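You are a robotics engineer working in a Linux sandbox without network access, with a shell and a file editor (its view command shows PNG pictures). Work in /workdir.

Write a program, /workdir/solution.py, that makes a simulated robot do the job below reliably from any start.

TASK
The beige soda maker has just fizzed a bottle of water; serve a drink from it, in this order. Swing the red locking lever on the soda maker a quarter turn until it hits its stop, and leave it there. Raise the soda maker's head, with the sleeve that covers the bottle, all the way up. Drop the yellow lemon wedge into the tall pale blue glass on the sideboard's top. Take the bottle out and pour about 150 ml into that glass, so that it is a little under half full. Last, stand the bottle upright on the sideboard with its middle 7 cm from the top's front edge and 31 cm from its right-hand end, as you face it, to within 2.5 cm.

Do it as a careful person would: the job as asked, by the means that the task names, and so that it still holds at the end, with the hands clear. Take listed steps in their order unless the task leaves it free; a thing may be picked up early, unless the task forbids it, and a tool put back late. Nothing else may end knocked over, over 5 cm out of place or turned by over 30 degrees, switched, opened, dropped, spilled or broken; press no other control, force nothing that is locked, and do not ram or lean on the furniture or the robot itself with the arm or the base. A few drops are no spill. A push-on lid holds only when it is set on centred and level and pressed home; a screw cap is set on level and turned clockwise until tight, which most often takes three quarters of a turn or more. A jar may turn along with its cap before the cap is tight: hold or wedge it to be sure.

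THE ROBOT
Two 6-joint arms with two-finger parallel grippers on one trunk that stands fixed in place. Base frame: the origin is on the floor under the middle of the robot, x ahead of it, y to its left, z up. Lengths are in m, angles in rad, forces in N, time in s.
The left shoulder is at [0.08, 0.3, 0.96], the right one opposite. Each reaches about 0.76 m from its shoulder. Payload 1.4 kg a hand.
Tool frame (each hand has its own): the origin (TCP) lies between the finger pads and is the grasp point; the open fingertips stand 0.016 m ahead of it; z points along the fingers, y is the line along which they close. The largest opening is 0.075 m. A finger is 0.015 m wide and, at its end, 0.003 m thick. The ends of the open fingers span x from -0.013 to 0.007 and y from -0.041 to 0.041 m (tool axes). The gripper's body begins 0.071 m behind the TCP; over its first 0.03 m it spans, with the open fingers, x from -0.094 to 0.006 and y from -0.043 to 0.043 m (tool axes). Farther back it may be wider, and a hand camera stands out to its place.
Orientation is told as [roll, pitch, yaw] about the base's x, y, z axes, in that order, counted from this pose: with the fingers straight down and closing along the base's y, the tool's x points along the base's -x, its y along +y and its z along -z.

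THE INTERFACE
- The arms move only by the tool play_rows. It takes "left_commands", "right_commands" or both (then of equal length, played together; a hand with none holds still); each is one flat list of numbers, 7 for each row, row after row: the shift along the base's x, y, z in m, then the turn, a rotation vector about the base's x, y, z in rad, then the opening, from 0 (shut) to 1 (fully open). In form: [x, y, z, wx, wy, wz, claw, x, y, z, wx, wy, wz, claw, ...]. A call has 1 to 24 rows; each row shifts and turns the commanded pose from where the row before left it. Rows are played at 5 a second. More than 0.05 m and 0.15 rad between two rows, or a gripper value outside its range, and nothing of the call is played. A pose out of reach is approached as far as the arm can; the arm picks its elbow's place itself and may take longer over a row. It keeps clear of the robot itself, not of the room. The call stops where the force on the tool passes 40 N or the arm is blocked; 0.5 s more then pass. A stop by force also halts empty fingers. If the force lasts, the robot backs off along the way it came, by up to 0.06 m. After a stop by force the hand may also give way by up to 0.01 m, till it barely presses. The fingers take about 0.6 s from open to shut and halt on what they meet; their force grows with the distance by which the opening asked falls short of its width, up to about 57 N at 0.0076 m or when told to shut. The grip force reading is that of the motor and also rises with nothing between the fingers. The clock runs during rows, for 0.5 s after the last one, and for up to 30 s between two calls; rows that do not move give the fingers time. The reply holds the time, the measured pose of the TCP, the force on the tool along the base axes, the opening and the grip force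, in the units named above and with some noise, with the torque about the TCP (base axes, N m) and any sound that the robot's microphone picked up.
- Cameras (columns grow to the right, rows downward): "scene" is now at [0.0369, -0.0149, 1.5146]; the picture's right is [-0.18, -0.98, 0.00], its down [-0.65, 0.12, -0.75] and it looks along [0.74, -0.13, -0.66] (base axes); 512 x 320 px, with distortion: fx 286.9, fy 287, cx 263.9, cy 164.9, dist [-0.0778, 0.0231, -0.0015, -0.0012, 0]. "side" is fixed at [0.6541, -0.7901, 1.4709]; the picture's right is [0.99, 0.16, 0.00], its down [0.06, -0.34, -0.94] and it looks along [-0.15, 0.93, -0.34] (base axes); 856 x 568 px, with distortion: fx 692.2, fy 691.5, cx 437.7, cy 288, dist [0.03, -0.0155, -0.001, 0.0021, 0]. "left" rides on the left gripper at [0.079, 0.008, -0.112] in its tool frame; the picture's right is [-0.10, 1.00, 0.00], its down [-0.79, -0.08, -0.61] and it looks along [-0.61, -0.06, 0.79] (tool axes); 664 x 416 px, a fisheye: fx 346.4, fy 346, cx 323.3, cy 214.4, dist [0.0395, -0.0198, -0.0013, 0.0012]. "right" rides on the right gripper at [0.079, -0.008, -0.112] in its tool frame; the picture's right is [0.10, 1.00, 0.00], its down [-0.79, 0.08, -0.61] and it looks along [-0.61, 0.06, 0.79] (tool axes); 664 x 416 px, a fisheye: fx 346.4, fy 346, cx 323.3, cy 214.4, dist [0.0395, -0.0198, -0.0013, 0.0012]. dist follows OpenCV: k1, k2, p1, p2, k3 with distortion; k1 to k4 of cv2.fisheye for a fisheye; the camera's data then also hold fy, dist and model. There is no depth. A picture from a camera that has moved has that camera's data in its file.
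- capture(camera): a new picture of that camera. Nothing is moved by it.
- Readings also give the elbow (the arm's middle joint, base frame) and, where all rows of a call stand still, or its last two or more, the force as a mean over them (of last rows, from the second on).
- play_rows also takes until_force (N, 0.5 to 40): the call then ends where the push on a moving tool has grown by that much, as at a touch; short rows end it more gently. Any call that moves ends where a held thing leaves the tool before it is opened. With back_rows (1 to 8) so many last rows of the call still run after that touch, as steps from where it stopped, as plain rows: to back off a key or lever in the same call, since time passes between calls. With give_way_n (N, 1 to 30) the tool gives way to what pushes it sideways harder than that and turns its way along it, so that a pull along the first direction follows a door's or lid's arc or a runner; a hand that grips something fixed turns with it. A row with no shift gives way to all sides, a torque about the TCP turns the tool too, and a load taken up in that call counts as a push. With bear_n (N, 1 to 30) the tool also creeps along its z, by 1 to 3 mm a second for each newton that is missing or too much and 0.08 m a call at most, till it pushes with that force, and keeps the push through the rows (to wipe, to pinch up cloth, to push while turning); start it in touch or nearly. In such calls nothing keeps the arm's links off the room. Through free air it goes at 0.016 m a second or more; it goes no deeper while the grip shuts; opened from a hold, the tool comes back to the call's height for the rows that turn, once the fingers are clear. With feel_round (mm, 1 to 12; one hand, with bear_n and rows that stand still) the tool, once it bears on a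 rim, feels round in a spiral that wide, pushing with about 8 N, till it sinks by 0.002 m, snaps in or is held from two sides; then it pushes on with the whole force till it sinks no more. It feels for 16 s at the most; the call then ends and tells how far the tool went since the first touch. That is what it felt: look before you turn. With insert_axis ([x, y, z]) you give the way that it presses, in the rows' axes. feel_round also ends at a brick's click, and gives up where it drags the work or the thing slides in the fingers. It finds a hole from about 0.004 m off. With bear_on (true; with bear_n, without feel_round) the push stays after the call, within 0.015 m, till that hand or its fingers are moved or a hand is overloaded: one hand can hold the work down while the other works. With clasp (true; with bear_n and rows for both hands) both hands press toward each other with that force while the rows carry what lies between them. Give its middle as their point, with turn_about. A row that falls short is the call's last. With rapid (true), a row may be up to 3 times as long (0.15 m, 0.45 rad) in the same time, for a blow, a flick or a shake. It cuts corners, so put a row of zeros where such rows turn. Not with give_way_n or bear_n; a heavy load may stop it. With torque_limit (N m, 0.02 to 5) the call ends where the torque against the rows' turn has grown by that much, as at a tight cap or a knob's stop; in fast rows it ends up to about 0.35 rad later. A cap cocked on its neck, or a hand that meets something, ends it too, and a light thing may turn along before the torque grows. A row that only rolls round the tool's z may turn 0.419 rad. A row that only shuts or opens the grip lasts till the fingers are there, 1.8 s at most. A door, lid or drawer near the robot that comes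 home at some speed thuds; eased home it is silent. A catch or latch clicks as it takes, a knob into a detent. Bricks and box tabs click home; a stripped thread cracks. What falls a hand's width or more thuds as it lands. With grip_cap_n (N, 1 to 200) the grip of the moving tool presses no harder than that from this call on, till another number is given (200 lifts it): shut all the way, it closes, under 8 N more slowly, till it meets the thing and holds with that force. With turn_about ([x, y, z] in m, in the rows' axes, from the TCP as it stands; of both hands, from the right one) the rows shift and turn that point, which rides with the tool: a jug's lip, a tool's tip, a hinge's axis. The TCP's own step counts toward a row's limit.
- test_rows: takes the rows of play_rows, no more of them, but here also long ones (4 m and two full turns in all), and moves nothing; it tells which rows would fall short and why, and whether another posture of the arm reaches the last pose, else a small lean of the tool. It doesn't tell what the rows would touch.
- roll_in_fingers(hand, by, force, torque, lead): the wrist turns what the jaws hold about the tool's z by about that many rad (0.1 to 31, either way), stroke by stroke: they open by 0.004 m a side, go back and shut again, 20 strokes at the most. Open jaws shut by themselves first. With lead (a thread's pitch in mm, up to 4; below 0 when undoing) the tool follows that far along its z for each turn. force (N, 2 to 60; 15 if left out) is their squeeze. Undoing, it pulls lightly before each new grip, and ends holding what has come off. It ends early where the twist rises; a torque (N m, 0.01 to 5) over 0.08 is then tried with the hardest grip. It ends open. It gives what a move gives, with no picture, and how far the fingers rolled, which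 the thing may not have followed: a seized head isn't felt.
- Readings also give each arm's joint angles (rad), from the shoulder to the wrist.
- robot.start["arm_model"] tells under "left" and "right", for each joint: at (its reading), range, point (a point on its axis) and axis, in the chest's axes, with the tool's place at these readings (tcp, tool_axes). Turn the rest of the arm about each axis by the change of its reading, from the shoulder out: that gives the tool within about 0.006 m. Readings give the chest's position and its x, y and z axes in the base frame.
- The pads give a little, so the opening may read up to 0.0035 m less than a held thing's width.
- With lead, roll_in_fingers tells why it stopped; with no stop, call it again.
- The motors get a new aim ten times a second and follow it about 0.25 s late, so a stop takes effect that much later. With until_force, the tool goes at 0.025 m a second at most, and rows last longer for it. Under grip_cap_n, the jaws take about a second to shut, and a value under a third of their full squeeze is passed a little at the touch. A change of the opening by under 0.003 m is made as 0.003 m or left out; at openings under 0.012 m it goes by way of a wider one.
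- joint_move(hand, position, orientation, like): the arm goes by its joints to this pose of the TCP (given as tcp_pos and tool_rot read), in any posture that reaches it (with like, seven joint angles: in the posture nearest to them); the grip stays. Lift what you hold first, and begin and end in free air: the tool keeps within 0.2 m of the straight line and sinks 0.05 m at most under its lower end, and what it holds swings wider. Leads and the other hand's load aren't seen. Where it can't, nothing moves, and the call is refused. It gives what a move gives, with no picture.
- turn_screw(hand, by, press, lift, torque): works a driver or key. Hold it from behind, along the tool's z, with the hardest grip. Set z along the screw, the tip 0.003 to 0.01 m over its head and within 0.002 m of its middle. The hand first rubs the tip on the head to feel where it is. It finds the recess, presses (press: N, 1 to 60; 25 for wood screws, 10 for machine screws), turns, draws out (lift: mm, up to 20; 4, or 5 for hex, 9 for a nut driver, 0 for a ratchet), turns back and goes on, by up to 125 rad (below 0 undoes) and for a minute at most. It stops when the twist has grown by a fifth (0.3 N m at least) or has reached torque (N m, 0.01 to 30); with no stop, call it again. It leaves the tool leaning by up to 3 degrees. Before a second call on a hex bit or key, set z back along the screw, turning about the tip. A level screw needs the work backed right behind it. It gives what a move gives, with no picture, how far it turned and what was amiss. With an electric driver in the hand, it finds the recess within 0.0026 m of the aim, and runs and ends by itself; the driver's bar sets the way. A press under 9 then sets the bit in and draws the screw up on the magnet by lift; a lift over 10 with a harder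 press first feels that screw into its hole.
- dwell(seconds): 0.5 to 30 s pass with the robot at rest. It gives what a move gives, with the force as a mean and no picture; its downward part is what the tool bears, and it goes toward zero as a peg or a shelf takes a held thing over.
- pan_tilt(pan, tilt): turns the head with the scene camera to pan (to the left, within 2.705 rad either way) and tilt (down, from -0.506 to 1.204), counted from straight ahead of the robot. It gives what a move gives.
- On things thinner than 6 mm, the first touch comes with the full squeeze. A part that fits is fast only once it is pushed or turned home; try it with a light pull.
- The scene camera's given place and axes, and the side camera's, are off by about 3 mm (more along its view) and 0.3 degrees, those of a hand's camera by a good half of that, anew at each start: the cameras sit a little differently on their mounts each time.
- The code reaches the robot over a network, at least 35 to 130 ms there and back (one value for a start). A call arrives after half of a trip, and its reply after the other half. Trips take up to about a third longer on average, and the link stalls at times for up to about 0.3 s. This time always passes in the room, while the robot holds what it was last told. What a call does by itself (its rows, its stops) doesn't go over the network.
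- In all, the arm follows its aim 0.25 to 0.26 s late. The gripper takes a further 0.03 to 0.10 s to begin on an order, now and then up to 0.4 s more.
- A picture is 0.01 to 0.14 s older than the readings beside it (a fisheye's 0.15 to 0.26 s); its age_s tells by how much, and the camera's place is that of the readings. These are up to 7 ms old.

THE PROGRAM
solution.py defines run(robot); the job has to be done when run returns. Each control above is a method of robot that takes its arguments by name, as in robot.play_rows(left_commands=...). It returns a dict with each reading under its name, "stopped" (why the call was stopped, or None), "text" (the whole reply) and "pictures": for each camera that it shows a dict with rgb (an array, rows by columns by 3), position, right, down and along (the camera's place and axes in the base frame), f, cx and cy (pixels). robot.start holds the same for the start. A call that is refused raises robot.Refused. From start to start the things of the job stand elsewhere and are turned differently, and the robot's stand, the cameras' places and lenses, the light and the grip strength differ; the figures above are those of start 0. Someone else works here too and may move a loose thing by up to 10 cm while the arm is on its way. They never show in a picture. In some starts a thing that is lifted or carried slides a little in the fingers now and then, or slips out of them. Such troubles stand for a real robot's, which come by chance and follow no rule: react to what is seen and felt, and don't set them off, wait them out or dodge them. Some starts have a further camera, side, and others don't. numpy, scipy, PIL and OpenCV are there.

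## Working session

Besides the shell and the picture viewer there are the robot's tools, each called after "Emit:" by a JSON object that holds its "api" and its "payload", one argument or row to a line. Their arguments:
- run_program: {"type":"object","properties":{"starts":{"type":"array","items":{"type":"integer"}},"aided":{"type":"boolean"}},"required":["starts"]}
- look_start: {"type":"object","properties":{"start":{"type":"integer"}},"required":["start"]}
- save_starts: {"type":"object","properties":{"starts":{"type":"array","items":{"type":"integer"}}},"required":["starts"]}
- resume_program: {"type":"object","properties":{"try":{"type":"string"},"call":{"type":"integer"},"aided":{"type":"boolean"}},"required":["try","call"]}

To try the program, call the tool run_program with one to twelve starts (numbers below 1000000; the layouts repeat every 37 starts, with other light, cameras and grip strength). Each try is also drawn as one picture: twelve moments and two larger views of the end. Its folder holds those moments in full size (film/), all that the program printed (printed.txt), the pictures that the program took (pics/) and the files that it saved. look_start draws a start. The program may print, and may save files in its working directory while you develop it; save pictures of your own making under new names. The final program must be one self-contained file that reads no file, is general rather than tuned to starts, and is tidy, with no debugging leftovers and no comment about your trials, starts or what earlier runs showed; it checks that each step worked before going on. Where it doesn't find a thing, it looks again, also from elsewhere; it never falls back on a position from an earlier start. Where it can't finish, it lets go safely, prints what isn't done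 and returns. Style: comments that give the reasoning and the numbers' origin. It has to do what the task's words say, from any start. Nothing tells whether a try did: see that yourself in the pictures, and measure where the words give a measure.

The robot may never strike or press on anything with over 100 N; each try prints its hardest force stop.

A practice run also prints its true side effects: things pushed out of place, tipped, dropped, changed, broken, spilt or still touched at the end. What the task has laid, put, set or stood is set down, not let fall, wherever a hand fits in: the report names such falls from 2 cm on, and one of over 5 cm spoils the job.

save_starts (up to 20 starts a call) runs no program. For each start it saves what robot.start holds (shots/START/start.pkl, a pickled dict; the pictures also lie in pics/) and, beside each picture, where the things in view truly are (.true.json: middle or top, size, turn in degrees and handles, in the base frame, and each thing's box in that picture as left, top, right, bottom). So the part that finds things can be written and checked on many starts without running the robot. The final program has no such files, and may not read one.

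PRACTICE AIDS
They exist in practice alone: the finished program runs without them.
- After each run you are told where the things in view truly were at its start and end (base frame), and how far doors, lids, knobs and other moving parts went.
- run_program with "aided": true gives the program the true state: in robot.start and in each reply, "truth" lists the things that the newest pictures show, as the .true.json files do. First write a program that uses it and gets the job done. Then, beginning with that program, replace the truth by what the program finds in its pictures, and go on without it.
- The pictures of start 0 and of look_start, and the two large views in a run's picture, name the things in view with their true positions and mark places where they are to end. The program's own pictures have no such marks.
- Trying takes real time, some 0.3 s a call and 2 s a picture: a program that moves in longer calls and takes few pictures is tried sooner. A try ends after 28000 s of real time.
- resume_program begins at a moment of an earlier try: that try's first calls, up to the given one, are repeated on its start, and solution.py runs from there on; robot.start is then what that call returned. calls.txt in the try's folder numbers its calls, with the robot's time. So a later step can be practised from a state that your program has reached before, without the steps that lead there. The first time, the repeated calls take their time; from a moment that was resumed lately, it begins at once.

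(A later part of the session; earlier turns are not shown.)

View /workdir/v/a.png

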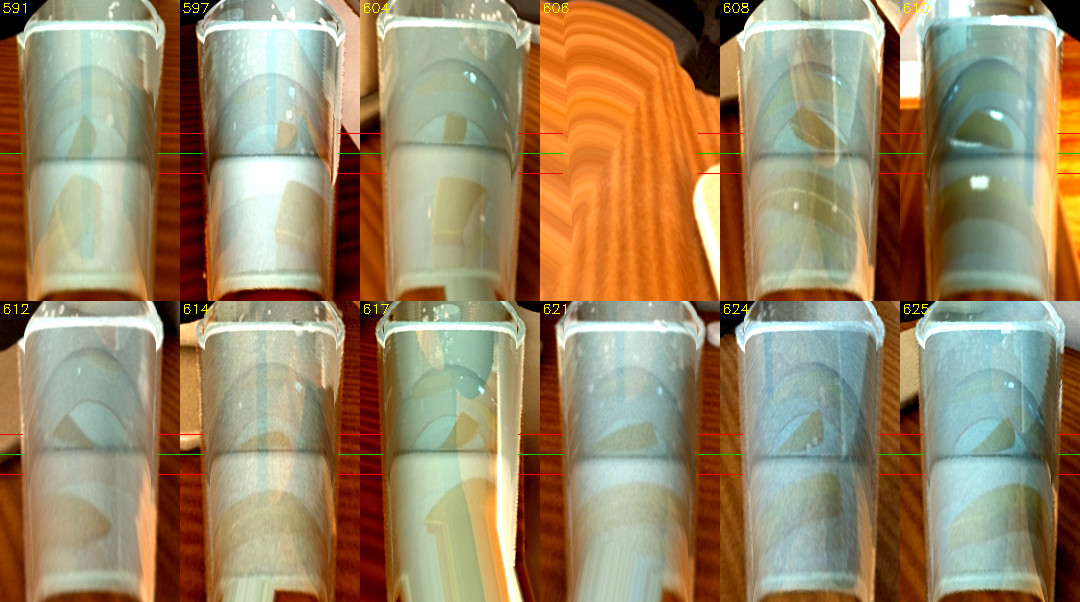

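Emit:
{"api": "run_program", "payload": {
  "starts": [592,593,595,598,600,601,603,605,609,615,619,626]
}}

```text
start 592: the program ran to its end; ended at 209 s after 150 calls; force stops 0; side effects: none; picture: runs/061_start592/film.png
truly, at the start (base frame, m): soda maker catch middle [0.706, 0.069, 1.176], turned to 0.0 degrees (shut 0.0, open 90.0); soda maker head middle [0.657, 0.122, 1.132], slid to 0.135 (shut 0.0, open 0.138); lemon wedge middle [0.495, 0.181, 0.867], turned 3.0 degrees; tall glass middle [0.708, -0.077, 0.925], turned 60.0 degrees; soda bottle middle [0.656, 0.122, 0.989], turned 180.0 degrees; sideboard top [0.511, 0.76, 0.86], turned -180.0 degrees; filter spigot middle [0.644, 0.382, 1.044], turned to 0.0 degrees (shut 0.0, open 60.0); linen cupboard drawer middle [0.624, 0.1, 0.733], slid to 0.0 (shut 0.0, open 0.304); water filter middle [0.734, 0.382, 0.99], turned -90.0 degrees; dispenser knob middle [0.606, 0.62, 1.026], turned to 0.0 degrees (shut 0.0, open 360.0); fizz button middle [0.661, 0.122, 1.159], slid to -0.0 (shut 0.0, open 0.003); soda maker middle [0.701, 0.122, 1.08], turned -90.0 degrees; cereal dispenser middle [0.676, 0.62, 1.035], turned -90.0 degrees; filter reservoir middle [0.756, 0.382, 1.145], turned -90.0 degrees
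truly, at the end (base frame, m): soda maker catch middle [0.698, 0.062, 1.176], turned to 90.0 degrees (shut 0.0, open 90.0); soda maker head middle [0.653, 0.12, 1.267], slid to 0.0001 (shut 0.0, open 0.138); lemon wedge middle [0.71, -0.082, 0.876], turned 173.0 degrees; tall glass middle [0.708, -0.077, 0.925], turned 60.0 degrees; soda bottle middle [0.513, 0.068, 0.975], turned 178.0 degrees; sideboard top [0.511, 0.76, 0.86], turned -180.0 degrees; dispenser knob middle [0.606, 0.62, 1.026], turned to 0.0 degrees (shut 0.0, open 360.0); ice button middle [0.502, 0.91, 0.96], slid to -0.0 (shut 0.0, open 0.003); filter spigot middle [0.644, 0.382, 1.044], turned to 0.0 degrees (shut 0.0, open 60.0); cereal dispenser middle [0.676, 0.62, 1.035], turned -90.0 degrees
truly, parts that move: soda maker catch turns from 0 (shut) to 90 (open) degrees: 0 at the start, 0 to 90 on the way, 90 at the end; soda maker head slides from 0 (shut) to 138 (open) mm: 135 at the start, 0 to 135 on the way, 0.1 at the end; filter spigot turns from 0 (shut) to 60 (open) degrees: 0 at the start, 0 to 0 on the way, 0 at the end; linen cupboard drawer slides from 0 (shut) to 304 (open) mm: 0 at the start, 0 to 0 on the way, 0 at the end; dispenser knob turns from 0 (shut) to 360 (open) degrees: 0 at the start, 0 to 0 on the way, 0 at the end; fizz button slides from 0 (shut) to 3 (open) mm: -0 at the start, -0 to -0 on the way, -0 at the end; ice button slides from 0 (shut) to 3 (open) mm: -0 at the start, -0 to -0 on the way, -0 at the end

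start 593: the program ran to its end; ended at 221 s after 173 calls; force stops 0; side effects: none; picture: runs/061_start593/film.png
truly, at the start (base frame, m): soda maker catch middle [0.636, -0.047, 1.176], turned to 0.0 degrees (shut 0.0, open 90.0); soda maker head middle [0.639, 0.026, 1.132], slid to 0.135 (shut 0.0, open 0.138); lemon wedge middle [0.645, 0.27, 0.867], turned 21.0 degrees; tall glass middle [0.452, 0.057, 0.925], turned 174.0 degrees; soda bottle middle [0.638, 0.026, 0.989], turned 135.0 degrees; sideboard top [0.969, 0.671, 0.86], turned 135.0 degrees; lid middle [0.566, -0.212, 0.868], turned 135.0 degrees; linen cupboard drawer middle [0.583, 0.124, 0.733], slid to 0.0 (shut 0.0, open 0.304); soda maker middle [0.67, -0.006, 1.08], turned -135.0 degrees
truly, at the end (base frame, m): soda maker catch middle [0.626, -0.047, 1.176], turned to 90.0 degrees (shut 0.0, open 90.0); soda maker head middle [0.633, 0.026, 1.267], slid to 0.0001 (shut 0.0, open 0.138); lemon wedge middle [0.452, 0.057, 0.876], turned 120.0 degrees; tall glass middle [0.452, 0.057, 0.925], turned 174.0 degrees; soda bottle middle [0.474, 0.172, 0.975], turned 150.0 degrees; sideboard top [0.969, 0.671, 0.86], turned 135.0 degrees
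truly, parts that move: soda maker catch turns from 0 (shut) to 90 (open) degrees: 0 at the start, 0 to 90 on the way, 90 at the end; soda maker head slides from 0 (shut) to 138 (open) mm: 135 at the start, 0 to 135 on the way, 0.1 at the end; linen cupboard drawer slides from 0 (shut) to 304 (open) mm: 0 at the start, 0 to 0 on the way, 0 at the end; fizz button slides from 0 (shut) to 3 (open) mm: -0 at the start, -0 to -0 on the way, -0 at the end; filter spigot turns from 0 (shut) to 60 (open) degrees: 0 at the start, 0 to 0 on the way, 0 at the end; dispenser knob turns from 0 (shut) to 360 (open) degrees: 0 at the start, 0 to 0 on the way, 0 at the end

start 595: the program ran to its end; ended at 200 s after 146 calls; force stops 0; side effects: none; picture: runs/061_start595/film.png
truly, at the start (base frame, m): soda maker catch middle [0.706, 0.083, 1.176], turned to 0.0 degrees (shut 0.0, open 90.0); soda maker head middle [0.657, 0.136, 1.132], slid to 0.135 (shut 0.0, open 0.138); lemon wedge middle [0.507, 0.403, 0.867], turned 25.0 degrees; tall glass middle [0.531, -0.095, 0.925], turned -147.0 degrees; soda bottle middle [0.656, 0.136, 0.989], turned 180.0 degrees; filter spigot middle [0.644, 0.396, 1.044], turned to 0.0 degrees (shut 0.0, open 60.0); linen cupboard drawer middle [0.624, 0.1, 0.733], slid to 0.0 (shut 0.0, open 0.304); water filter middle [0.734, 0.396, 0.99], turned -90.0 degrees; dispenser knob middle [0.606, 0.62, 1.026], turned to 0.0 degrees (shut 0.0, open 360.0); fizz button middle [0.661, 0.136, 1.159], slid to -0.0 (shut 0.0, open 0.003); soda maker middle [0.701, 0.136, 1.08], turned -90.0 degrees; cereal dispenser middle [0.676, 0.62, 1.035], turned -90.0 degrees; filter reservoir middle [0.756, 0.396, 1.145], turned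 -90.0 degrees
truly, at the end (base frame, m): soda maker catch middle [0.698, 0.077, 1.176], turned to 89.9 degrees (shut 0.0, open 90.0); soda maker head middle [0.653, 0.135, 1.267], slid to 0.0001 (shut 0.0, open 0.138); lemon wedge middle [0.536, -0.097, 0.876], turned 29.0 degrees; tall glass middle [0.531, -0.095, 0.925], turned -147.0 degrees; soda bottle middle [0.52, 0.066, 0.975], turned 170.0 degrees; sideboard top [0.511, 0.76, 0.86], turned -180.0 degrees; dispenser knob middle [0.606, 0.62, 1.026], turned to 0.0 degrees (shut 0.0, open 360.0); ice button middle [0.502, 0.91, 0.96], slid to -0.0 (shut 0.0, open 0.003); filter spigot middle [0.644, 0.396, 1.044], turned to 0.0 degrees (shut 0.0, open 60.0)
truly, parts that move: soda maker catch turns from 0 (shut) to 90 (open) degrees: 0 at the start, 0 to 90 on the way, 89.9 at the end; soda maker head slides from 0 (shut) to 138 (open) mm: 135 at the start, 0 to 135 on the way, 0.1 at the end; filter spigot turns from 0 (shut) to 60 (open) degrees: 0 at the start, 0 to 0 on the way, 0 at the end; linen cupboard drawer slides from 0 (shut) to 304 (open) mm: 0 at the start, 0 to 0 on the way, 0 at the end; dispenser knob turns from 0 (shut) to 360 (open) degrees: 0 at the start, 0 to 0 on the way, 0 at the end; fizz button slides from 0 (shut) to 3 (open) mm: -0 at the start, -0 to -0 on the way, -0 at the end; ice button slides from 0 (shut) to 3 (open) mm: -0 at the start, -0 to -0 on the way, -0 at the end; china cupboard drawer slides from 0 (shut) to 304 (open) mm: 0 at the start, 0 to 0 on the way, 0 at the end

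start 598: the program ran to its end; ended at 203 s after 160 calls; force stops 0; side effects: none; picture: runs/061_start598/film.png
truly, at the start (base frame, m): soda maker catch middle [0.706, 0.028, 1.176], turned to 0.0 degrees (shut 0.0, open 90.0); soda maker head middle [0.657, 0.081, 1.132], slid to 0.135 (shut 0.0, open 0.138); lemon wedge middle [0.468, 0.251, 0.867], turned 60.0 degrees; tall glass middle [0.68, -0.101, 0.925], turned 155.0 degrees; soda bottle middle [0.656, 0.081, 0.989], turned 180.0 degrees; sideboard top [0.511, 0.86, 0.86], turned -180.0 degrees; linen cupboard drawer middle [0.624, 0.2, 0.733], slid to 0.0 (shut 0.0, open 0.304); filter spigot middle [0.644, 0.341, 1.044], turned to 0.0 degrees (shut 0.0, open 60.0); water filter middle [0.734, 0.341, 0.99], turned -90.0 degrees; fizz button middle [0.661, 0.081, 1.159], slid to -0.0 (shut 0.0, open 0.003); filter reservoir middle [0.756, 0.341, 1.145], turned -90.0 degrees
truly, at the end (base frame, m): soda maker catch middle [0.699, 0.024, 1.176], turned to 90.0 degrees (shut 0.0, open 90.0); soda maker head middle [0.654, 0.082, 1.267], slid to 0.0001 (shut 0.0, open 0.138); lemon wedge middle [0.681, -0.104, 0.876], turned 12.0 degrees; tall glass middle [0.68, -0.101, 0.925], turned 155.0 degrees; soda bottle middle [0.51, 0.169, 0.975], turned -174.0 degrees; sideboard top [0.511, 0.86, 0.86], turned -180.0 degrees; dispenser knob middle [0.606, 0.72, 1.026], turned to 0.0 degrees (shut 0.0, open 360.0); filter spigot middle [0.644, 0.341, 1.044], turned to 0.0 degrees (shut 0.0, open 60.0); cereal dispenser middle [0.676, 0.72, 1.035], turned -90.0 degrees
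truly, parts that move: soda maker catch turns from 0 (shut) to 90 (open) degrees: 0 at the start, 0 to 90 on the way, 90 at the end; soda maker head slides from 0 (shut) to 138 (open) mm: 135 at the start, 0 to 135 on the way, 0.1 at the end; linen cupboard drawer slides from 0 (shut) to 304 (open) mm: 0 at the start, 0 to 0 on the way, 0 at the end; filter spigot turns from 0 (shut) to 60 (open) degrees: 0 at the start, 0 to 0 on the way, 0 at the end; fizz button slides from 0 (shut) to 3 (open) mm: -0 at the start, -0 to -0 on the way, -0 at the end; dispenser knob turns from 0 (shut) to 360 (open) degrees: 0 at the start, 0 to 0 on the way, 0 at the end

start 600: the program ran to its end; ended at 241 s after 130 calls; force stops 0; side effects: none; picture: runs/061_start600/film.png
truly, at the start (base frame, m): soda maker catch middle [0.669, -0.079, 1.176], turned to 0.0 degrees (shut 0.0, open 90.0); soda maker head middle [0.671, -0.007, 1.132], slid to 0.135 (shut 0.0, open 0.138); lemon wedge middle [0.704, 0.148, 0.867], turned 135.0 degrees; tall glass middle [0.623, -0.159, 0.925], turned 64.0 degrees; soda bottle middle [0.671, -0.006, 0.989], turned 135.0 degrees; sideboard top [0.969, 0.671, 0.86], turned 135.0 degrees; lid middle [0.566, -0.212, 0.868], turned 135.0 degrees; linen cupboard drawer middle [0.583, 0.124, 0.733], slid to 0.0 (shut 0.0, open 0.304); soda maker middle [0.702, -0.038, 1.08], turned -135.0 degrees
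truly, at the end (base frame, m): soda maker catch middle [0.659, -0.079, 1.176], turned to 90.0 degrees (shut 0.0, open 90.0); soda maker head middle [0.666, -0.006, 1.267], slid to 0.0 (shut 0.0, open 0.138); lemon wedge middle [0.683, 0.079, 0.867], turned -171.0 degrees; tall glass middle [0.623, -0.159, 0.925], turned 64.0 degrees; soda bottle middle [0.666, -0.006, 0.989], turned 137.0 degrees; sideboard top [0.969, 0.671, 0.86], turned 135.0 degrees
truly, parts that move: soda maker catch turns from 0 (shut) to 90 (open) degrees: 0 at the start, 0 to 90 on the way, 90 at the end; soda maker head slides from 0 (shut) to 138 (open) mm: 135 at the start, 0 to 135 on the way, 0 at the end; linen cupboard drawer slides from 0 (shut) to 304 (open) mm: 0 at the start, 0 to 0 on the way, 0 at the end; fizz button slides from 0 (shut) to 3 (open) mm: -0 at the start, -0 to -0 on the way, -0 at the end; filter spigot turns from 0 (shut) to 60 (open) degrees: 0 at the start, 0 to 0 on the way, 0 at the end; dispenser knob turns from 0 (shut) to 360 (open) degrees: 0 at the start, 0 to 0 on the way, 0 at the end
Given up, because the lemon wedge isn't where it was seen.
Not done: drop the lemon wedge into the glass.
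Not done: pour the drink.
Not done: stand the bottle in its place.

start 601: the program ran to its end; ended at 211 s after 148 calls; force stops 0; side effects: none; picture: runs/061_start601/film.png
truly, at the start (base frame, m): soda maker catch middle [0.706, 0.086, 1.176], turned to 0.0 degrees (shut 0.0, open 90.0); soda maker head middle [0.657, 0.139, 1.132], slid to 0.135 (shut 0.0, open 0.138); lemon wedge middle [0.49, 0.38, 0.867], turned 96.0 degrees; tall glass middle [0.621, -0.039, 0.925], turned -69.0 degrees; soda bottle middle [0.656, 0.139, 0.989], turned 180.0 degrees; sideboard top [0.511, 0.76, 0.86], turned -180.0 degrees; filter spigot middle [0.644, 0.399, 1.044], turned to 0.0 degrees (shut 0.0, open 60.0); linen cupboard drawer middle [0.624, 0.1, 0.733], slid to 0.0 (shut 0.0, open 0.304); water filter middle [0.734, 0.399, 0.99], turned -90.0 degrees; dispenser knob middle [0.606, 0.62, 1.026], turned to 0.0 degrees (shut 0.0, open 360.0); fizz button middle [0.661, 0.139, 1.159], slid to -0.0 (shut 0.0, open 0.003); soda maker middle [0.701, 0.139, 1.08], turned -90.0 degrees; cereal dispenser middle [0.676, 0.62, 1.035], turned -90.0 degrees; filter reservoir middle [0.756, 0.399, 1.145], turned -90.0 degrees
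truly, at the end (base frame, m): soda maker catch middle [0.696, 0.082, 1.176], turned to 90.0 degrees (shut 0.0, open 90.0); soda maker head middle [0.652, 0.141, 1.267], slid to 0.0001 (shut 0.0, open 0.138); lemon wedge middle [0.626, -0.036, 0.876], turned -26.0 degrees; tall glass middle [0.621, -0.039, 0.925], turned -69.0 degrees; soda bottle middle [0.527, 0.066, 0.975], turned 168.0 degrees; sideboard top [0.511, 0.76, 0.86], turned -180.0 degrees; dispenser knob middle [0.606, 0.62, 1.026], turned to 0.0 degrees (shut 0.0, open 360.0); filter spigot middle [0.644, 0.399, 1.044], turned to 0.0 degrees (shut 0.0, open 60.0); ice button middle [0.502, 0.91, 0.96], slid to -0.0 (shut 0.0, open 0.003); cereal dispenser middle [0.676, 0.62, 1.035], turned -90.0 degrees
truly, parts that move: soda maker catch turns from 0 (shut) to 90 (open) degrees: 0 at the start, 0 to 90 on the way, 90 at the end; soda maker head slides from 0 (shut) to 138 (open) mm: 135 at the start, 0 to 135 on the way, 0.1 at the end; filter spigot turns from 0 (shut) to 60 (open) degrees: 0 at the start, 0 to 0 on the way, 0 at the end; linen cupboard drawer slides from 0 (shut) to 304 (open) mm: 0 at the start, 0 to 0 on the way, 0 at the end; dispenser knob turns from 0 (shut) to 360 (open) degrees: 0 at the start, 0 to 0 on the way, 0 at the end; fizz button slides from 0 (shut) to 3 (open) mm: -0 at the start, -0 to -0 on the way, -0 at the end; ice button slides from 0 (shut) to 3 (open) mm: -0 at the start, -0 to -0 on the way, -0 at the end; china cupboard drawer slides from 0 (shut) to 304 (open) mm: 0 at the start, 0 to 0 on the way, 0 at the end

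start 603: the program ran to its end; ended at 329 s after 205 calls; force stops 0; side effects: none; picture: runs/061_start603/film.png
truly, at the start (base frame, m): soda maker catch middle [0.742, 0.067, 1.176], turned to 0.0 degrees (shut 0.0, open 90.0); soda maker head middle [0.693, 0.12, 1.132], slid to 0.135 (shut 0.0, open 0.138); lemon wedge middle [0.481, 0.21, 0.867], turned -44.0 degrees; tall glass middle [0.648, -0.136, 0.925], turned -67.0 degrees; soda bottle middle [0.692, 0.12, 0.989], turned 180.0 degrees; sideboard top [0.511, 0.81, 0.86], turned -180.0 degrees; linen cupboard drawer middle [0.624, 0.15, 0.733], slid to 0.0 (shut 0.0, open 0.304); filter spigot middle [0.68, 0.38, 1.044], turned to 0.0 degrees (shut 0.0, open 60.0); water filter middle [0.77, 0.38, 0.99], turned -90.0 degrees; fizz button middle [0.697, 0.12, 1.159], slid to -0.0 (shut 0.0, open 0.003); dispenser knob middle [0.606, 0.67, 1.026], turned to 0.0 degrees (shut 0.0, open 360.0)
truly, at the end (base frame, m): soda maker catch middle [0.725, 0.087, 1.176], turned to 90.0 degrees (shut 0.0, open 90.0); soda maker head middle [0.693, 0.153, 1.267], slid to 0.0001 (shut 0.0, open 0.138); lemon wedge middle [0.649, -0.139, 0.876], turned 14.0 degrees; tall glass middle [0.648, -0.136, 0.925], turned -67.0 degrees; soda bottle middle [0.521, 0.112, 0.975], turned 164.0 degrees; sideboard top [0.511, 0.81, 0.86], turned -180.0 degrees; dispenser knob middle [0.606, 0.67, 1.026], turned to 0.0 degrees (shut 0.0, open 360.0)
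truly, parts that move: soda maker catch turns from 0 (shut) to 90 (open) degrees: 0 at the start, 0 to 90 on the way, 90 at the end; soda maker head slides from 0 (shut) to 138 (open) mm: 135 at the start, 0 to 135 on the way, 0.1 at the end; linen cupboard drawer slides from 0 (shut) to 304 (open) mm: 0 at the start, 0 to 0 on the way, 0 at the end; filter spigot turns from 0 (shut) to 60 (open) degrees: 0 at the start, 0 to 0 on the way, 0 at the end; fizz button slides from 0 (shut) to 3 (open) mm: -0 at the start, -0 to -0 on the way, -0 at the end; dispenser knob turns from 0 (shut) to 360 (open) degrees: 0 at the start, 0 to 0 on the way, 0 at the end; ice button slides from 0 (shut) to 3 (open) mm: -0 at the start, -0 to -0 on the way, -0 at the end

start 605: the program ran to its end; ended at 292 s after 171 calls; force stops 0; side effects: none; picture: runs/061_start605/film.png
truly, at the start (base frame, m): soda maker catch middle [0.756, 0.116, 1.176], turned to 0.0 degrees (shut 0.0, open 90.0); soda maker head middle [0.707, 0.169, 1.132], slid to 0.135 (shut 0.0, open 0.138); lemon wedge middle [0.532, 0.344, 0.867], turned -108.0 degrees; tall glass middle [0.536, -0.038, 0.925], turned -7.0 degrees; soda bottle middle [0.706, 0.169, 0.989], turned 180.0 degrees; sideboard top [0.561, 0.76, 0.86], turned -180.0 degrees; filter spigot middle [0.694, 0.429, 1.044], turned to 0.0 degrees (shut 0.0, open 60.0); linen cupboard drawer middle [0.674, 0.1, 0.733], slid to 0.0 (shut 0.0, open 0.304); fizz button middle [0.711, 0.169, 1.159], slid to -0.0 (shut 0.0, open 0.003); dispenser knob middle [0.656, 0.62, 1.026], turned to 0.0 degrees (shut 0.0, open 360.0); water filter middle [0.784, 0.429, 0.99], turned -90.0 degrees
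truly, at the end (base frame, m): soda maker catch middle [0.756, 0.105, 1.176], turned to 90.0 degrees (shut 0.0, open 90.0); soda maker head middle [0.708, 0.16, 1.267], slid to 0.0001 (shut 0.0, open 0.138); lemon wedge middle [0.541, -0.034, 0.876], turned 141.0 degrees; tall glass middle [0.536, -0.038, 0.925], turned -7.0 degrees; soda bottle middle [0.569, 0.074, 0.975], turned 172.0 degrees; sideboard top [0.561, 0.76, 0.86], turned -180.0 degrees; dispenser knob middle [0.656, 0.62, 1.026], turned to 0.0 degrees (shut 0.0, open 360.0)
truly, parts that move: soda maker catch turns from 0 (shut) to 90 (open) degrees: 0 at the start, 0 to 90 on the way, 90 at the end; soda maker head slides from 0 (shut) to 138 (open) mm: 135 at the start, 0 to 135 on the way, 0.1 at the end; filter spigot turns from 0 (shut) to 60 (open) degrees: 0 at the start, 0 to 0 on the way, 0 at the end; linen cupboard drawer slides from 0 (shut) to 304 (open) mm: 0 at the start, 0 to 0 on the way, 0 at the end; fizz button slides from 0 (shut) to 3 (open) mm: -0 at the start, -0 to -0 on the way, -0 at the end; dispenser knob turns from 0 (shut) to 360 (open) degrees: 0 at the start, 0 to 0 on the way, 0 at the end

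start 609: the program ran to its end; ended at 195 s after 148 calls; force stops 0; side effects: none; picture: runs/061_start609/film.png
truly, at the start (base frame, m): soda maker catch middle [0.706, -0.071, 1.176], turned to 0.0 degrees (shut 0.0, open 90.0); soda maker head middle [0.657, -0.018, 1.132], slid to 0.135 (shut 0.0, open 0.138); lemon wedge middle [0.524, 0.161, 0.867], turned 155.0 degrees; tall glass middle [0.674, -0.216, 0.925], turned -112.0 degrees; soda bottle middle [0.656, -0.018, 0.989], turned 180.0 degrees; sideboard top [0.511, 0.71, 0.86], turned -180.0 degrees; filter spigot middle [0.644, 0.242, 1.044], turned to 0.0 degrees (shut 0.0, open 60.0); linen cupboard drawer middle [0.624, 0.05, 0.733], slid to 0.0 (shut 0.0, open 0.304); dispenser knob middle [0.606, 0.57, 1.026], turned to 0.0 degrees (shut 0.0, open 360.0); water filter middle [0.734, 0.242, 0.99], turned -90.0 degrees; cereal dispenser middle [0.676, 0.57, 1.035], turned -90.0 degrees; filter reservoir middle [0.756, 0.242, 1.145], turned -90.0 degrees
truly, at the end (base frame, m): soda maker catch middle [0.701, -0.075, 1.176], turned to 90.0 degrees (shut 0.0, open 90.0); soda maker head middle [0.656, -0.018, 1.267], slid to 0.0001 (shut 0.0, open 0.138); lemon wedge middle [0.673, -0.218, 0.876], turned -173.0 degrees; tall glass middle [0.674, -0.216, 0.925], turned -112.0 degrees; soda bottle middle [0.511, 0.015, 0.975], turned -148.0 degrees; sideboard top [0.511, 0.71, 0.86], turned -180.0 degrees; dispenser knob middle [0.606, 0.57, 1.026], turned to 0.0 degrees (shut 0.0, open 360.0); cereal dispenser middle [0.676, 0.57, 1.035], turned -90.0 degrees; ice button middle [0.502, 0.86, 0.96], slid to -0.0 (shut 0.0, open 0.003); filter spigot middle [0.644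, 0.242, 1.044], turned to 0.0 degrees (shut 0.0, open 60.0)
truly, parts that move: soda maker catch turns from 0 (shut) to 90 (open) degrees: 0 at the start, 0 to 90 on the way, 90 at the end; soda maker head slides from 0 (shut) to 138 (open) mm: 135 at the start, 0 to 135 on the way, 0.1 at the end; filter spigot turns from 0 (shut) to 60 (open) degrees: 0 at the start, 0 to 0 on the way, 0 at the end; linen cupboard drawer slides from 0 (shut) to 304 (open) mm: 0 at the start, 0 to 0 on the way, 0 at the end; dispenser knob turns from 0 (shut) to 360 (open) degrees: 0 at the start, 0 to 0 on the way, 0 at the end; ice button slides from 0 (shut) to 3 (open) mm: -0 at the start, -0 to -0 on the way, -0 at the end; fizz button slides from 0 (shut) to 3 (open) mm: -0 at the start, -0 to -0 on the way, -0 at the end

start 615: the program ran to its end; ended at 225 s after 164 calls; force stops 0; side effects: none; picture: runs/061_start615/film.png
truly, at the start (base frame, m): soda maker catch middle [0.706, -0.026, 1.176], turned to 0.0 degrees (shut 0.0, open 90.0); soda maker head middle [0.657, 0.027, 1.132], slid to 0.135 (shut 0.0, open 0.138); lemon wedge middle [0.568, 0.121, 0.867], turned -161.0 degrees; tall glass middle [0.622, -0.183, 0.925], turned 136.0 degrees; soda bottle middle [0.656, 0.027, 0.989], turned 180.0 degrees; sideboard top [0.511, 0.76, 0.86], turned -180.0 degrees; filter spigot middle [0.644, 0.287, 1.044], turned to 0.0 degrees (shut 0.0, open 60.0); linen cupboard drawer middle [0.624, 0.1, 0.733], slid to 0.0 (shut 0.0, open 0.304); water filter middle [0.734, 0.287, 0.99], turned -90.0 degrees; dispenser knob middle [0.606, 0.62, 1.026], turned to 0.0 degrees (shut 0.0, open 360.0); filter reservoir middle [0.756, 0.287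, 1.145], turned -90.0 degrees; cereal dispenser middle [0.676, 0.62, 1.035], turned -90.0 degrees
truly, at the end (base frame, m): soda maker catch middle [0.7, -0.031, 1.176], turned to 90.0 degrees (shut 0.0, open 90.0); soda maker head middle [0.654, 0.027, 1.267], slid to 0.0001 (shut 0.0, open 0.138); lemon wedge middle [0.619, -0.185, 0.876], turned -167.0 degrees; tall glass middle [0.622, -0.183, 0.925], turned 136.0 degrees; soda bottle middle [0.519, 0.063, 0.975], turned 174.0 degrees; sideboard top [0.511, 0.76, 0.86], turned -180.0 degrees; dispenser knob middle [0.606, 0.62, 1.026], turned to 0.0 degrees (shut 0.0, open 360.0); ice button middle [0.502, 0.91, 0.96], slid to -0.0 (shut 0.0, open 0.003); cereal dispenser middle [0.676, 0.62, 1.035], turned -90.0 degrees
truly, parts that move: soda maker catch turns from 0 (shut) to 90 (open) degrees: 0 at the start, 0 to 90 on the way, 90 at the end; soda maker head slides from 0 (shut) to 138 (open) mm: 135 at the start, 0 to 135 on the way, 0.1 at the end; filter spigot turns from 0 (shut) to 60 (open) degrees: 0 at the start, 0 to 0 on the way, 0 at the end; linen cupboard drawer slides from 0 (shut) to 304 (open) mm: 0 at the start, 0 to 0 on the way, 0 at the end; dispenser knob turns from 0 (shut) to 360 (open) degrees: 0 at the start, 0 to 0 on the way, 0 at the end; fizz button slides from 0 (shut) to 3 (open) mm: -0 at the start, -0 to -0 on the way, -0 at the end; ice button slides from 0 (shut) to 3 (open) mm: -0 at the start, -0 to -0 on the way, -0 at the end

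start 619: the program ran to its end; ended at 216 s after 159 calls; force stops 0; side effects: none; picture: runs/061_start619/film.png
truly, at the start (base frame, m): soda maker catch middle [0.757, 0.117, 1.176], turned to 0.0 degrees (shut 0.0, open 90.0); soda maker head middle [0.708, 0.17, 1.132], slid to 0.135 (shut 0.0, open 0.138); lemon wedge middle [0.517, 0.205, 0.867], turned 89.0 degrees; tall glass middle [0.552, -0.04, 0.925], turned -84.0 degrees; soda bottle middle [0.707, 0.17, 0.989], turned 180.0 degrees; sideboard top [0.511, 0.86, 0.86], turned -180.0 degrees; linen cupboard drawer middle [0.624, 0.2, 0.733], slid to 0.0 (shut 0.0, open 0.304); filter spigot middle [0.695, 0.43, 1.044], turned to 0.0 degrees (shut 0.0, open 60.0); fizz button middle [0.712, 0.17, 1.159], slid to -0.0 (shut 0.0, open 0.003); water filter middle [0.785, 0.43, 0.99], turned -90.0 degrees
truly, at the end (base frame, m): soda maker catch middle [0.75, 0.113, 1.176], turned to 90.0 degrees (shut 0.0, open 90.0); soda maker head middle [0.706, 0.171, 1.267], slid to 0.0001 (shut 0.0, open 0.138); lemon wedge middle [0.548, -0.042, 0.876], turned -171.0 degrees; tall glass middle [0.552, -0.04, 0.925], turned -84.0 degrees; soda bottle middle [0.511, 0.172, 0.975], turned 179.0 degrees; sideboard top [0.511, 0.86, 0.86], turned -180.0 degrees; dispenser knob middle [0.606, 0.72, 1.026], turned to 0.0 degrees (shut 0.0, open 360.0)
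truly, parts that move: soda maker catch turns from 0 (shut) to 90 (open) degrees: 0 at the start, 0 to 90 on the way, 90 at the end; soda maker head slides from 0 (shut) to 138 (open) mm: 135 at the start, 0 to 135 on the way, 0.1 at the end; linen cupboard drawer slides from 0 (shut) to 304 (open) mm: 0 at the start, 0 to 0 on the way, 0 at the end; filter spigot turns from 0 (shut) to 60 (open) degrees: 0 at the start, 0 to 0 on the way, 0 at the end; fizz button slides from 0 (shut) to 3 (open) mm: -0 at the start, -0 to -0 on the way, -0 at the end; dispenser knob turns from 0 (shut) to 360 (open) degrees: 0 at the start, 0 to 0 on the way, 0 at the end

start 626: the program ran to its end; ended at 180 s after 134 calls; force stops 0; side effects: none; picture: runs/061_start626/film.png
truly, at the start (base frame, m): soda maker catch middle [0.658, -0.069, 1.176], turned to 0.0 degrees (shut 0.0, open 90.0); soda maker head middle [0.661, 0.004, 1.132], slid to 0.135 (shut 0.0, open 0.138); lemon wedge middle [0.694, 0.159, 0.867], turned 135.0 degrees; tall glass middle [0.441, -0.049, 0.925], turned -102.0 degrees; soda bottle middle [0.66, 0.004, 0.989], turned 135.0 degrees; sideboard top [0.969, 0.671, 0.86], turned 135.0 degrees; lid middle [0.566, -0.212, 0.868], turned 135.0 degrees; linen cupboard drawer middle [0.583, 0.124, 0.733], slid to 0.0 (shut 0.0, open 0.304); soda maker middle [0.692, -0.028, 1.08], turned -135.0 degrees
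truly, at the end (base frame, m): soda maker catch middle [0.649, -0.068, 1.176], turned to 90.0 degrees (shut 0.0, open 90.0); soda maker head middle [0.657, 0.005, 1.267], slid to 0.0001 (shut 0.0, open 0.138); lemon wedge middle [0.447, -0.045, 0.876], turned 139.0 degrees; tall glass middle [0.441, -0.049, 0.925], turned -101.0 degrees; soda bottle middle [0.479, 0.174, 0.975], turned 145.0 degrees; sideboard top [0.969, 0.671, 0.86], turned 135.0 degrees
truly, parts that move: soda maker catch turns from 0 (shut) to 90 (open) degrees: 0 at the start, 0 to 90 on the way, 90 at the end; soda maker head slides from 0 (shut) to 138 (open) mm: 135 at the start, 0 to 135 on the way, 0.1 at the end; linen cupboard drawer slides from 0 (shut) to 304 (open) mm: 0 at the start, 0 to 0 on the way, 0 at the end; fizz button slides from 0 (shut) to 3 (open) mm: -0 at the start, -0 to -0 on the way, -0 at the end; filter spigot turns from 0 (shut) to 60 (open) degrees: 0 at the start, 0 to 0 on the way, 0 at the end; dispenser knob turns from 0 (shut) to 360 (open) degrees: 0 at the start, 0 to 0 on the way, 0 at the end
```

```bash
cd /workdir && cp solution.py /tmp/final_061.py && ls runs/061_start600/pics | grep png | tr '\n' ' '; sed -n '/^def sight_lemon/,/^def plan_handover/p;/^def lemon_on_top/,/^def sight_lemon/p;/^def serve_lemon/,/^# -----/p' solution.py; python3 -c "
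from PIL import Image
import glob
P=sorted(glob.glob('runs/061_start600/pics/*.png'))
P=[p for p in P if int(p.split('/')[-1][:3])>50]
from PIL import ImageDraw
P=P[:30]
s=Image.new('RGB',(6*332,5*208))
for i,p in enumerate(P):
    im=Image.open(p).convert('RGB').resize((332,208)); ImageDraw.Draw(im).text((2,2),p.split('/')[-1],fill=(255,255,0)); s.paste(im,((i%6)*332,(i//6)*208))
s.save('v/b.png')
"
```

```text
000_left.png 000_right.png 000_scene.png 000_side.png 001_scene.png 002_scene.png 003_scene.png 004_scene.png 005_scene.png 011_right.png 014_right.png 021_right.png 024_right.png 027_right.png 036_right.png 037_right.png 041_left.png 045_left.png 054_left.png 057_scene.png 058_scene.png 059_scene.png 060_scene.png 062_left.png 065_left.png 070_left.png 074_scene.png 075_scene.png 076_scene.png 077_scene.png 079_left.png 082_left.png 085_left.png 090_scene.png 092_left.png 095_left.png 097_left.png 102_scene.png 104_left.png 107_left.png 109_left.png 114_scene.png 116_left.png 119_left.png 122_left.png 127_scene.png 129_left.png 131_left.png 137_left.png 142_scene.png 144_left.png 146_left.png 152_left.png def lemon_on_top(work, view):
    def may_lie_at(spot):
        # Seen through the glass, a wedge in it seems to lie behind it.
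        return work.is_free(spot[None])[0] and not view.cover(work.glass + GLASS["clear glass"], 2)[
            tuple(np.clip(view.pixel(spot), 0, [view.width - 1, view.height - 1]).astype(int)[::-1])]

    return find_lemon(view, may_lie_at)


def sight_lemon(arm, spot, leeway):
def sight_lemon(arm, spot, leeway):
    """The wedge's place as this hand sees it. Looking at a slant, it tells its bearing better than its distance."""
    view = arm.look()
    seen = find_lemon(view, lambda there: np.linalg.norm((there - spot)[:2]) < 0.15)
    if seen:
        ahead, steep = level(spot - view.eye), -unit(spot + LEMON_Z * UP - view.eye)[2]
        shift = seen.origin - spot
        shift -= (1 - steep) * (shift @ ahead) * ahead
        if np.linalg.norm(shift) < leeway:
            return spot + shift
    raise Trouble("the lemon wedge isn't where it was seen")


def reach_down(work, plan, lemon):
    """Set the fingertips on the top at the plan's first pose, as put right by two looks at the wedge."""
    arm, (p, R) = plan.arm, plan.poses[0]
    hover(work, plan)
    spot = sight_lemon(arm, lemon.origin, 0.03)
    arm.follow([(p + spot - lemon.origin + 0.03 * UP, R)], 0.08)
    arm.trim(0.002)
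    return touch_down(arm, (p + sight_lemon(arm, spot, 0.015) - lemon.origin, R))


def pull_lemon(work, plan, lemon):
    arm, (p, R) = plan.arm, reach_down(work, plan, lemon)
    end, arm.push_at = p + plan.poses[1][0] - plan.poses[0][0], plan.tip
    arm.play(arm.rows_through([(p, R)], 0.05, -1.5 * UP) + arm.rows_through([(end, R)], 0.04) + [STILL]
             + arm.rows_through([(end + 0.03 * UP, R), over((end, R))], 0.08, 0 * UP))
    work.park(arm)


def pick_lemon(work, plan, lemon):
    work.pick, arm, (p, R) = plan, plan.arm, reach_down(work, plan, lemon)
    # On a slope, the lower finger rises as it closes. The hand follows only while it leans on the top.
    sink = (plan.gap - WEDGE_WIDTH) / 2 * abs(R[2, 1])
    if arm.meant()[0][2] > p[2] - sink - 0.004:
        arm.follow([(p - (sink + 0.005) * UP, R)], 0.05)
    arm.set_gap(0, grip_cap_n=GENTLE)
    arm.play([STILL] * 2)
    if 0.007 < arm.gap() < WEDGE_WIDTH + 0.009:
        arm.holds, arm.load = "wedge", wedge_balls(plan.way)
    else:
        arm.let_go(plan.gap)
    arm.follow(lifting(work, (p, R)), 0.08, rest=1)
    if not arm.holds or arm.has_lost_it():
        raise Trouble("the fingers missed the lemon wedge")


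def plan_handover(work, arm):
def serve_lemon(work):
    if not work.holder("wedge"):
        lemon = work.look_for("the lemon wedge", lambda view: lemon_on_top(work, view))
        if plan := plan_pick(work, lemon):
            pick_lemon(work, plan, lemon)
        elif plan := plan_pull(work, lemon):
            return pull_lemon(work, plan, lemon)
        else:
            raise Trouble("no hand gets at the lemon wedge")
    arm = work.holder("wedge")
    plan = plan_drop(work, arm, arm.load)
    if not plan:
        plan = plan_handover(work, arm)
        if not plan:
            raise Trouble("the lemon wedge can't be brought to the glass")
        return lay_lemon_down(work, plan)
    drop_lemon(work, plan)
    empty = work.glass_floor
    work.locate_glass()
    if np.subtract(*np.percentile(work.glass_floor - empty, [85, 15])) < 0.1:
        try:
            work.look_for("the lemon wedge", lambda view: lemon_on_top(work, view))
        except Trouble:
            print("The lemon wedge was let go over the glass, but is to be seen neither in it nor beside it.")
        else:
            raise Trouble("the lemon wedge fell beside the glass")
    work.lemon_served = True


# ---------------------------------------------------------------- the bottle
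```

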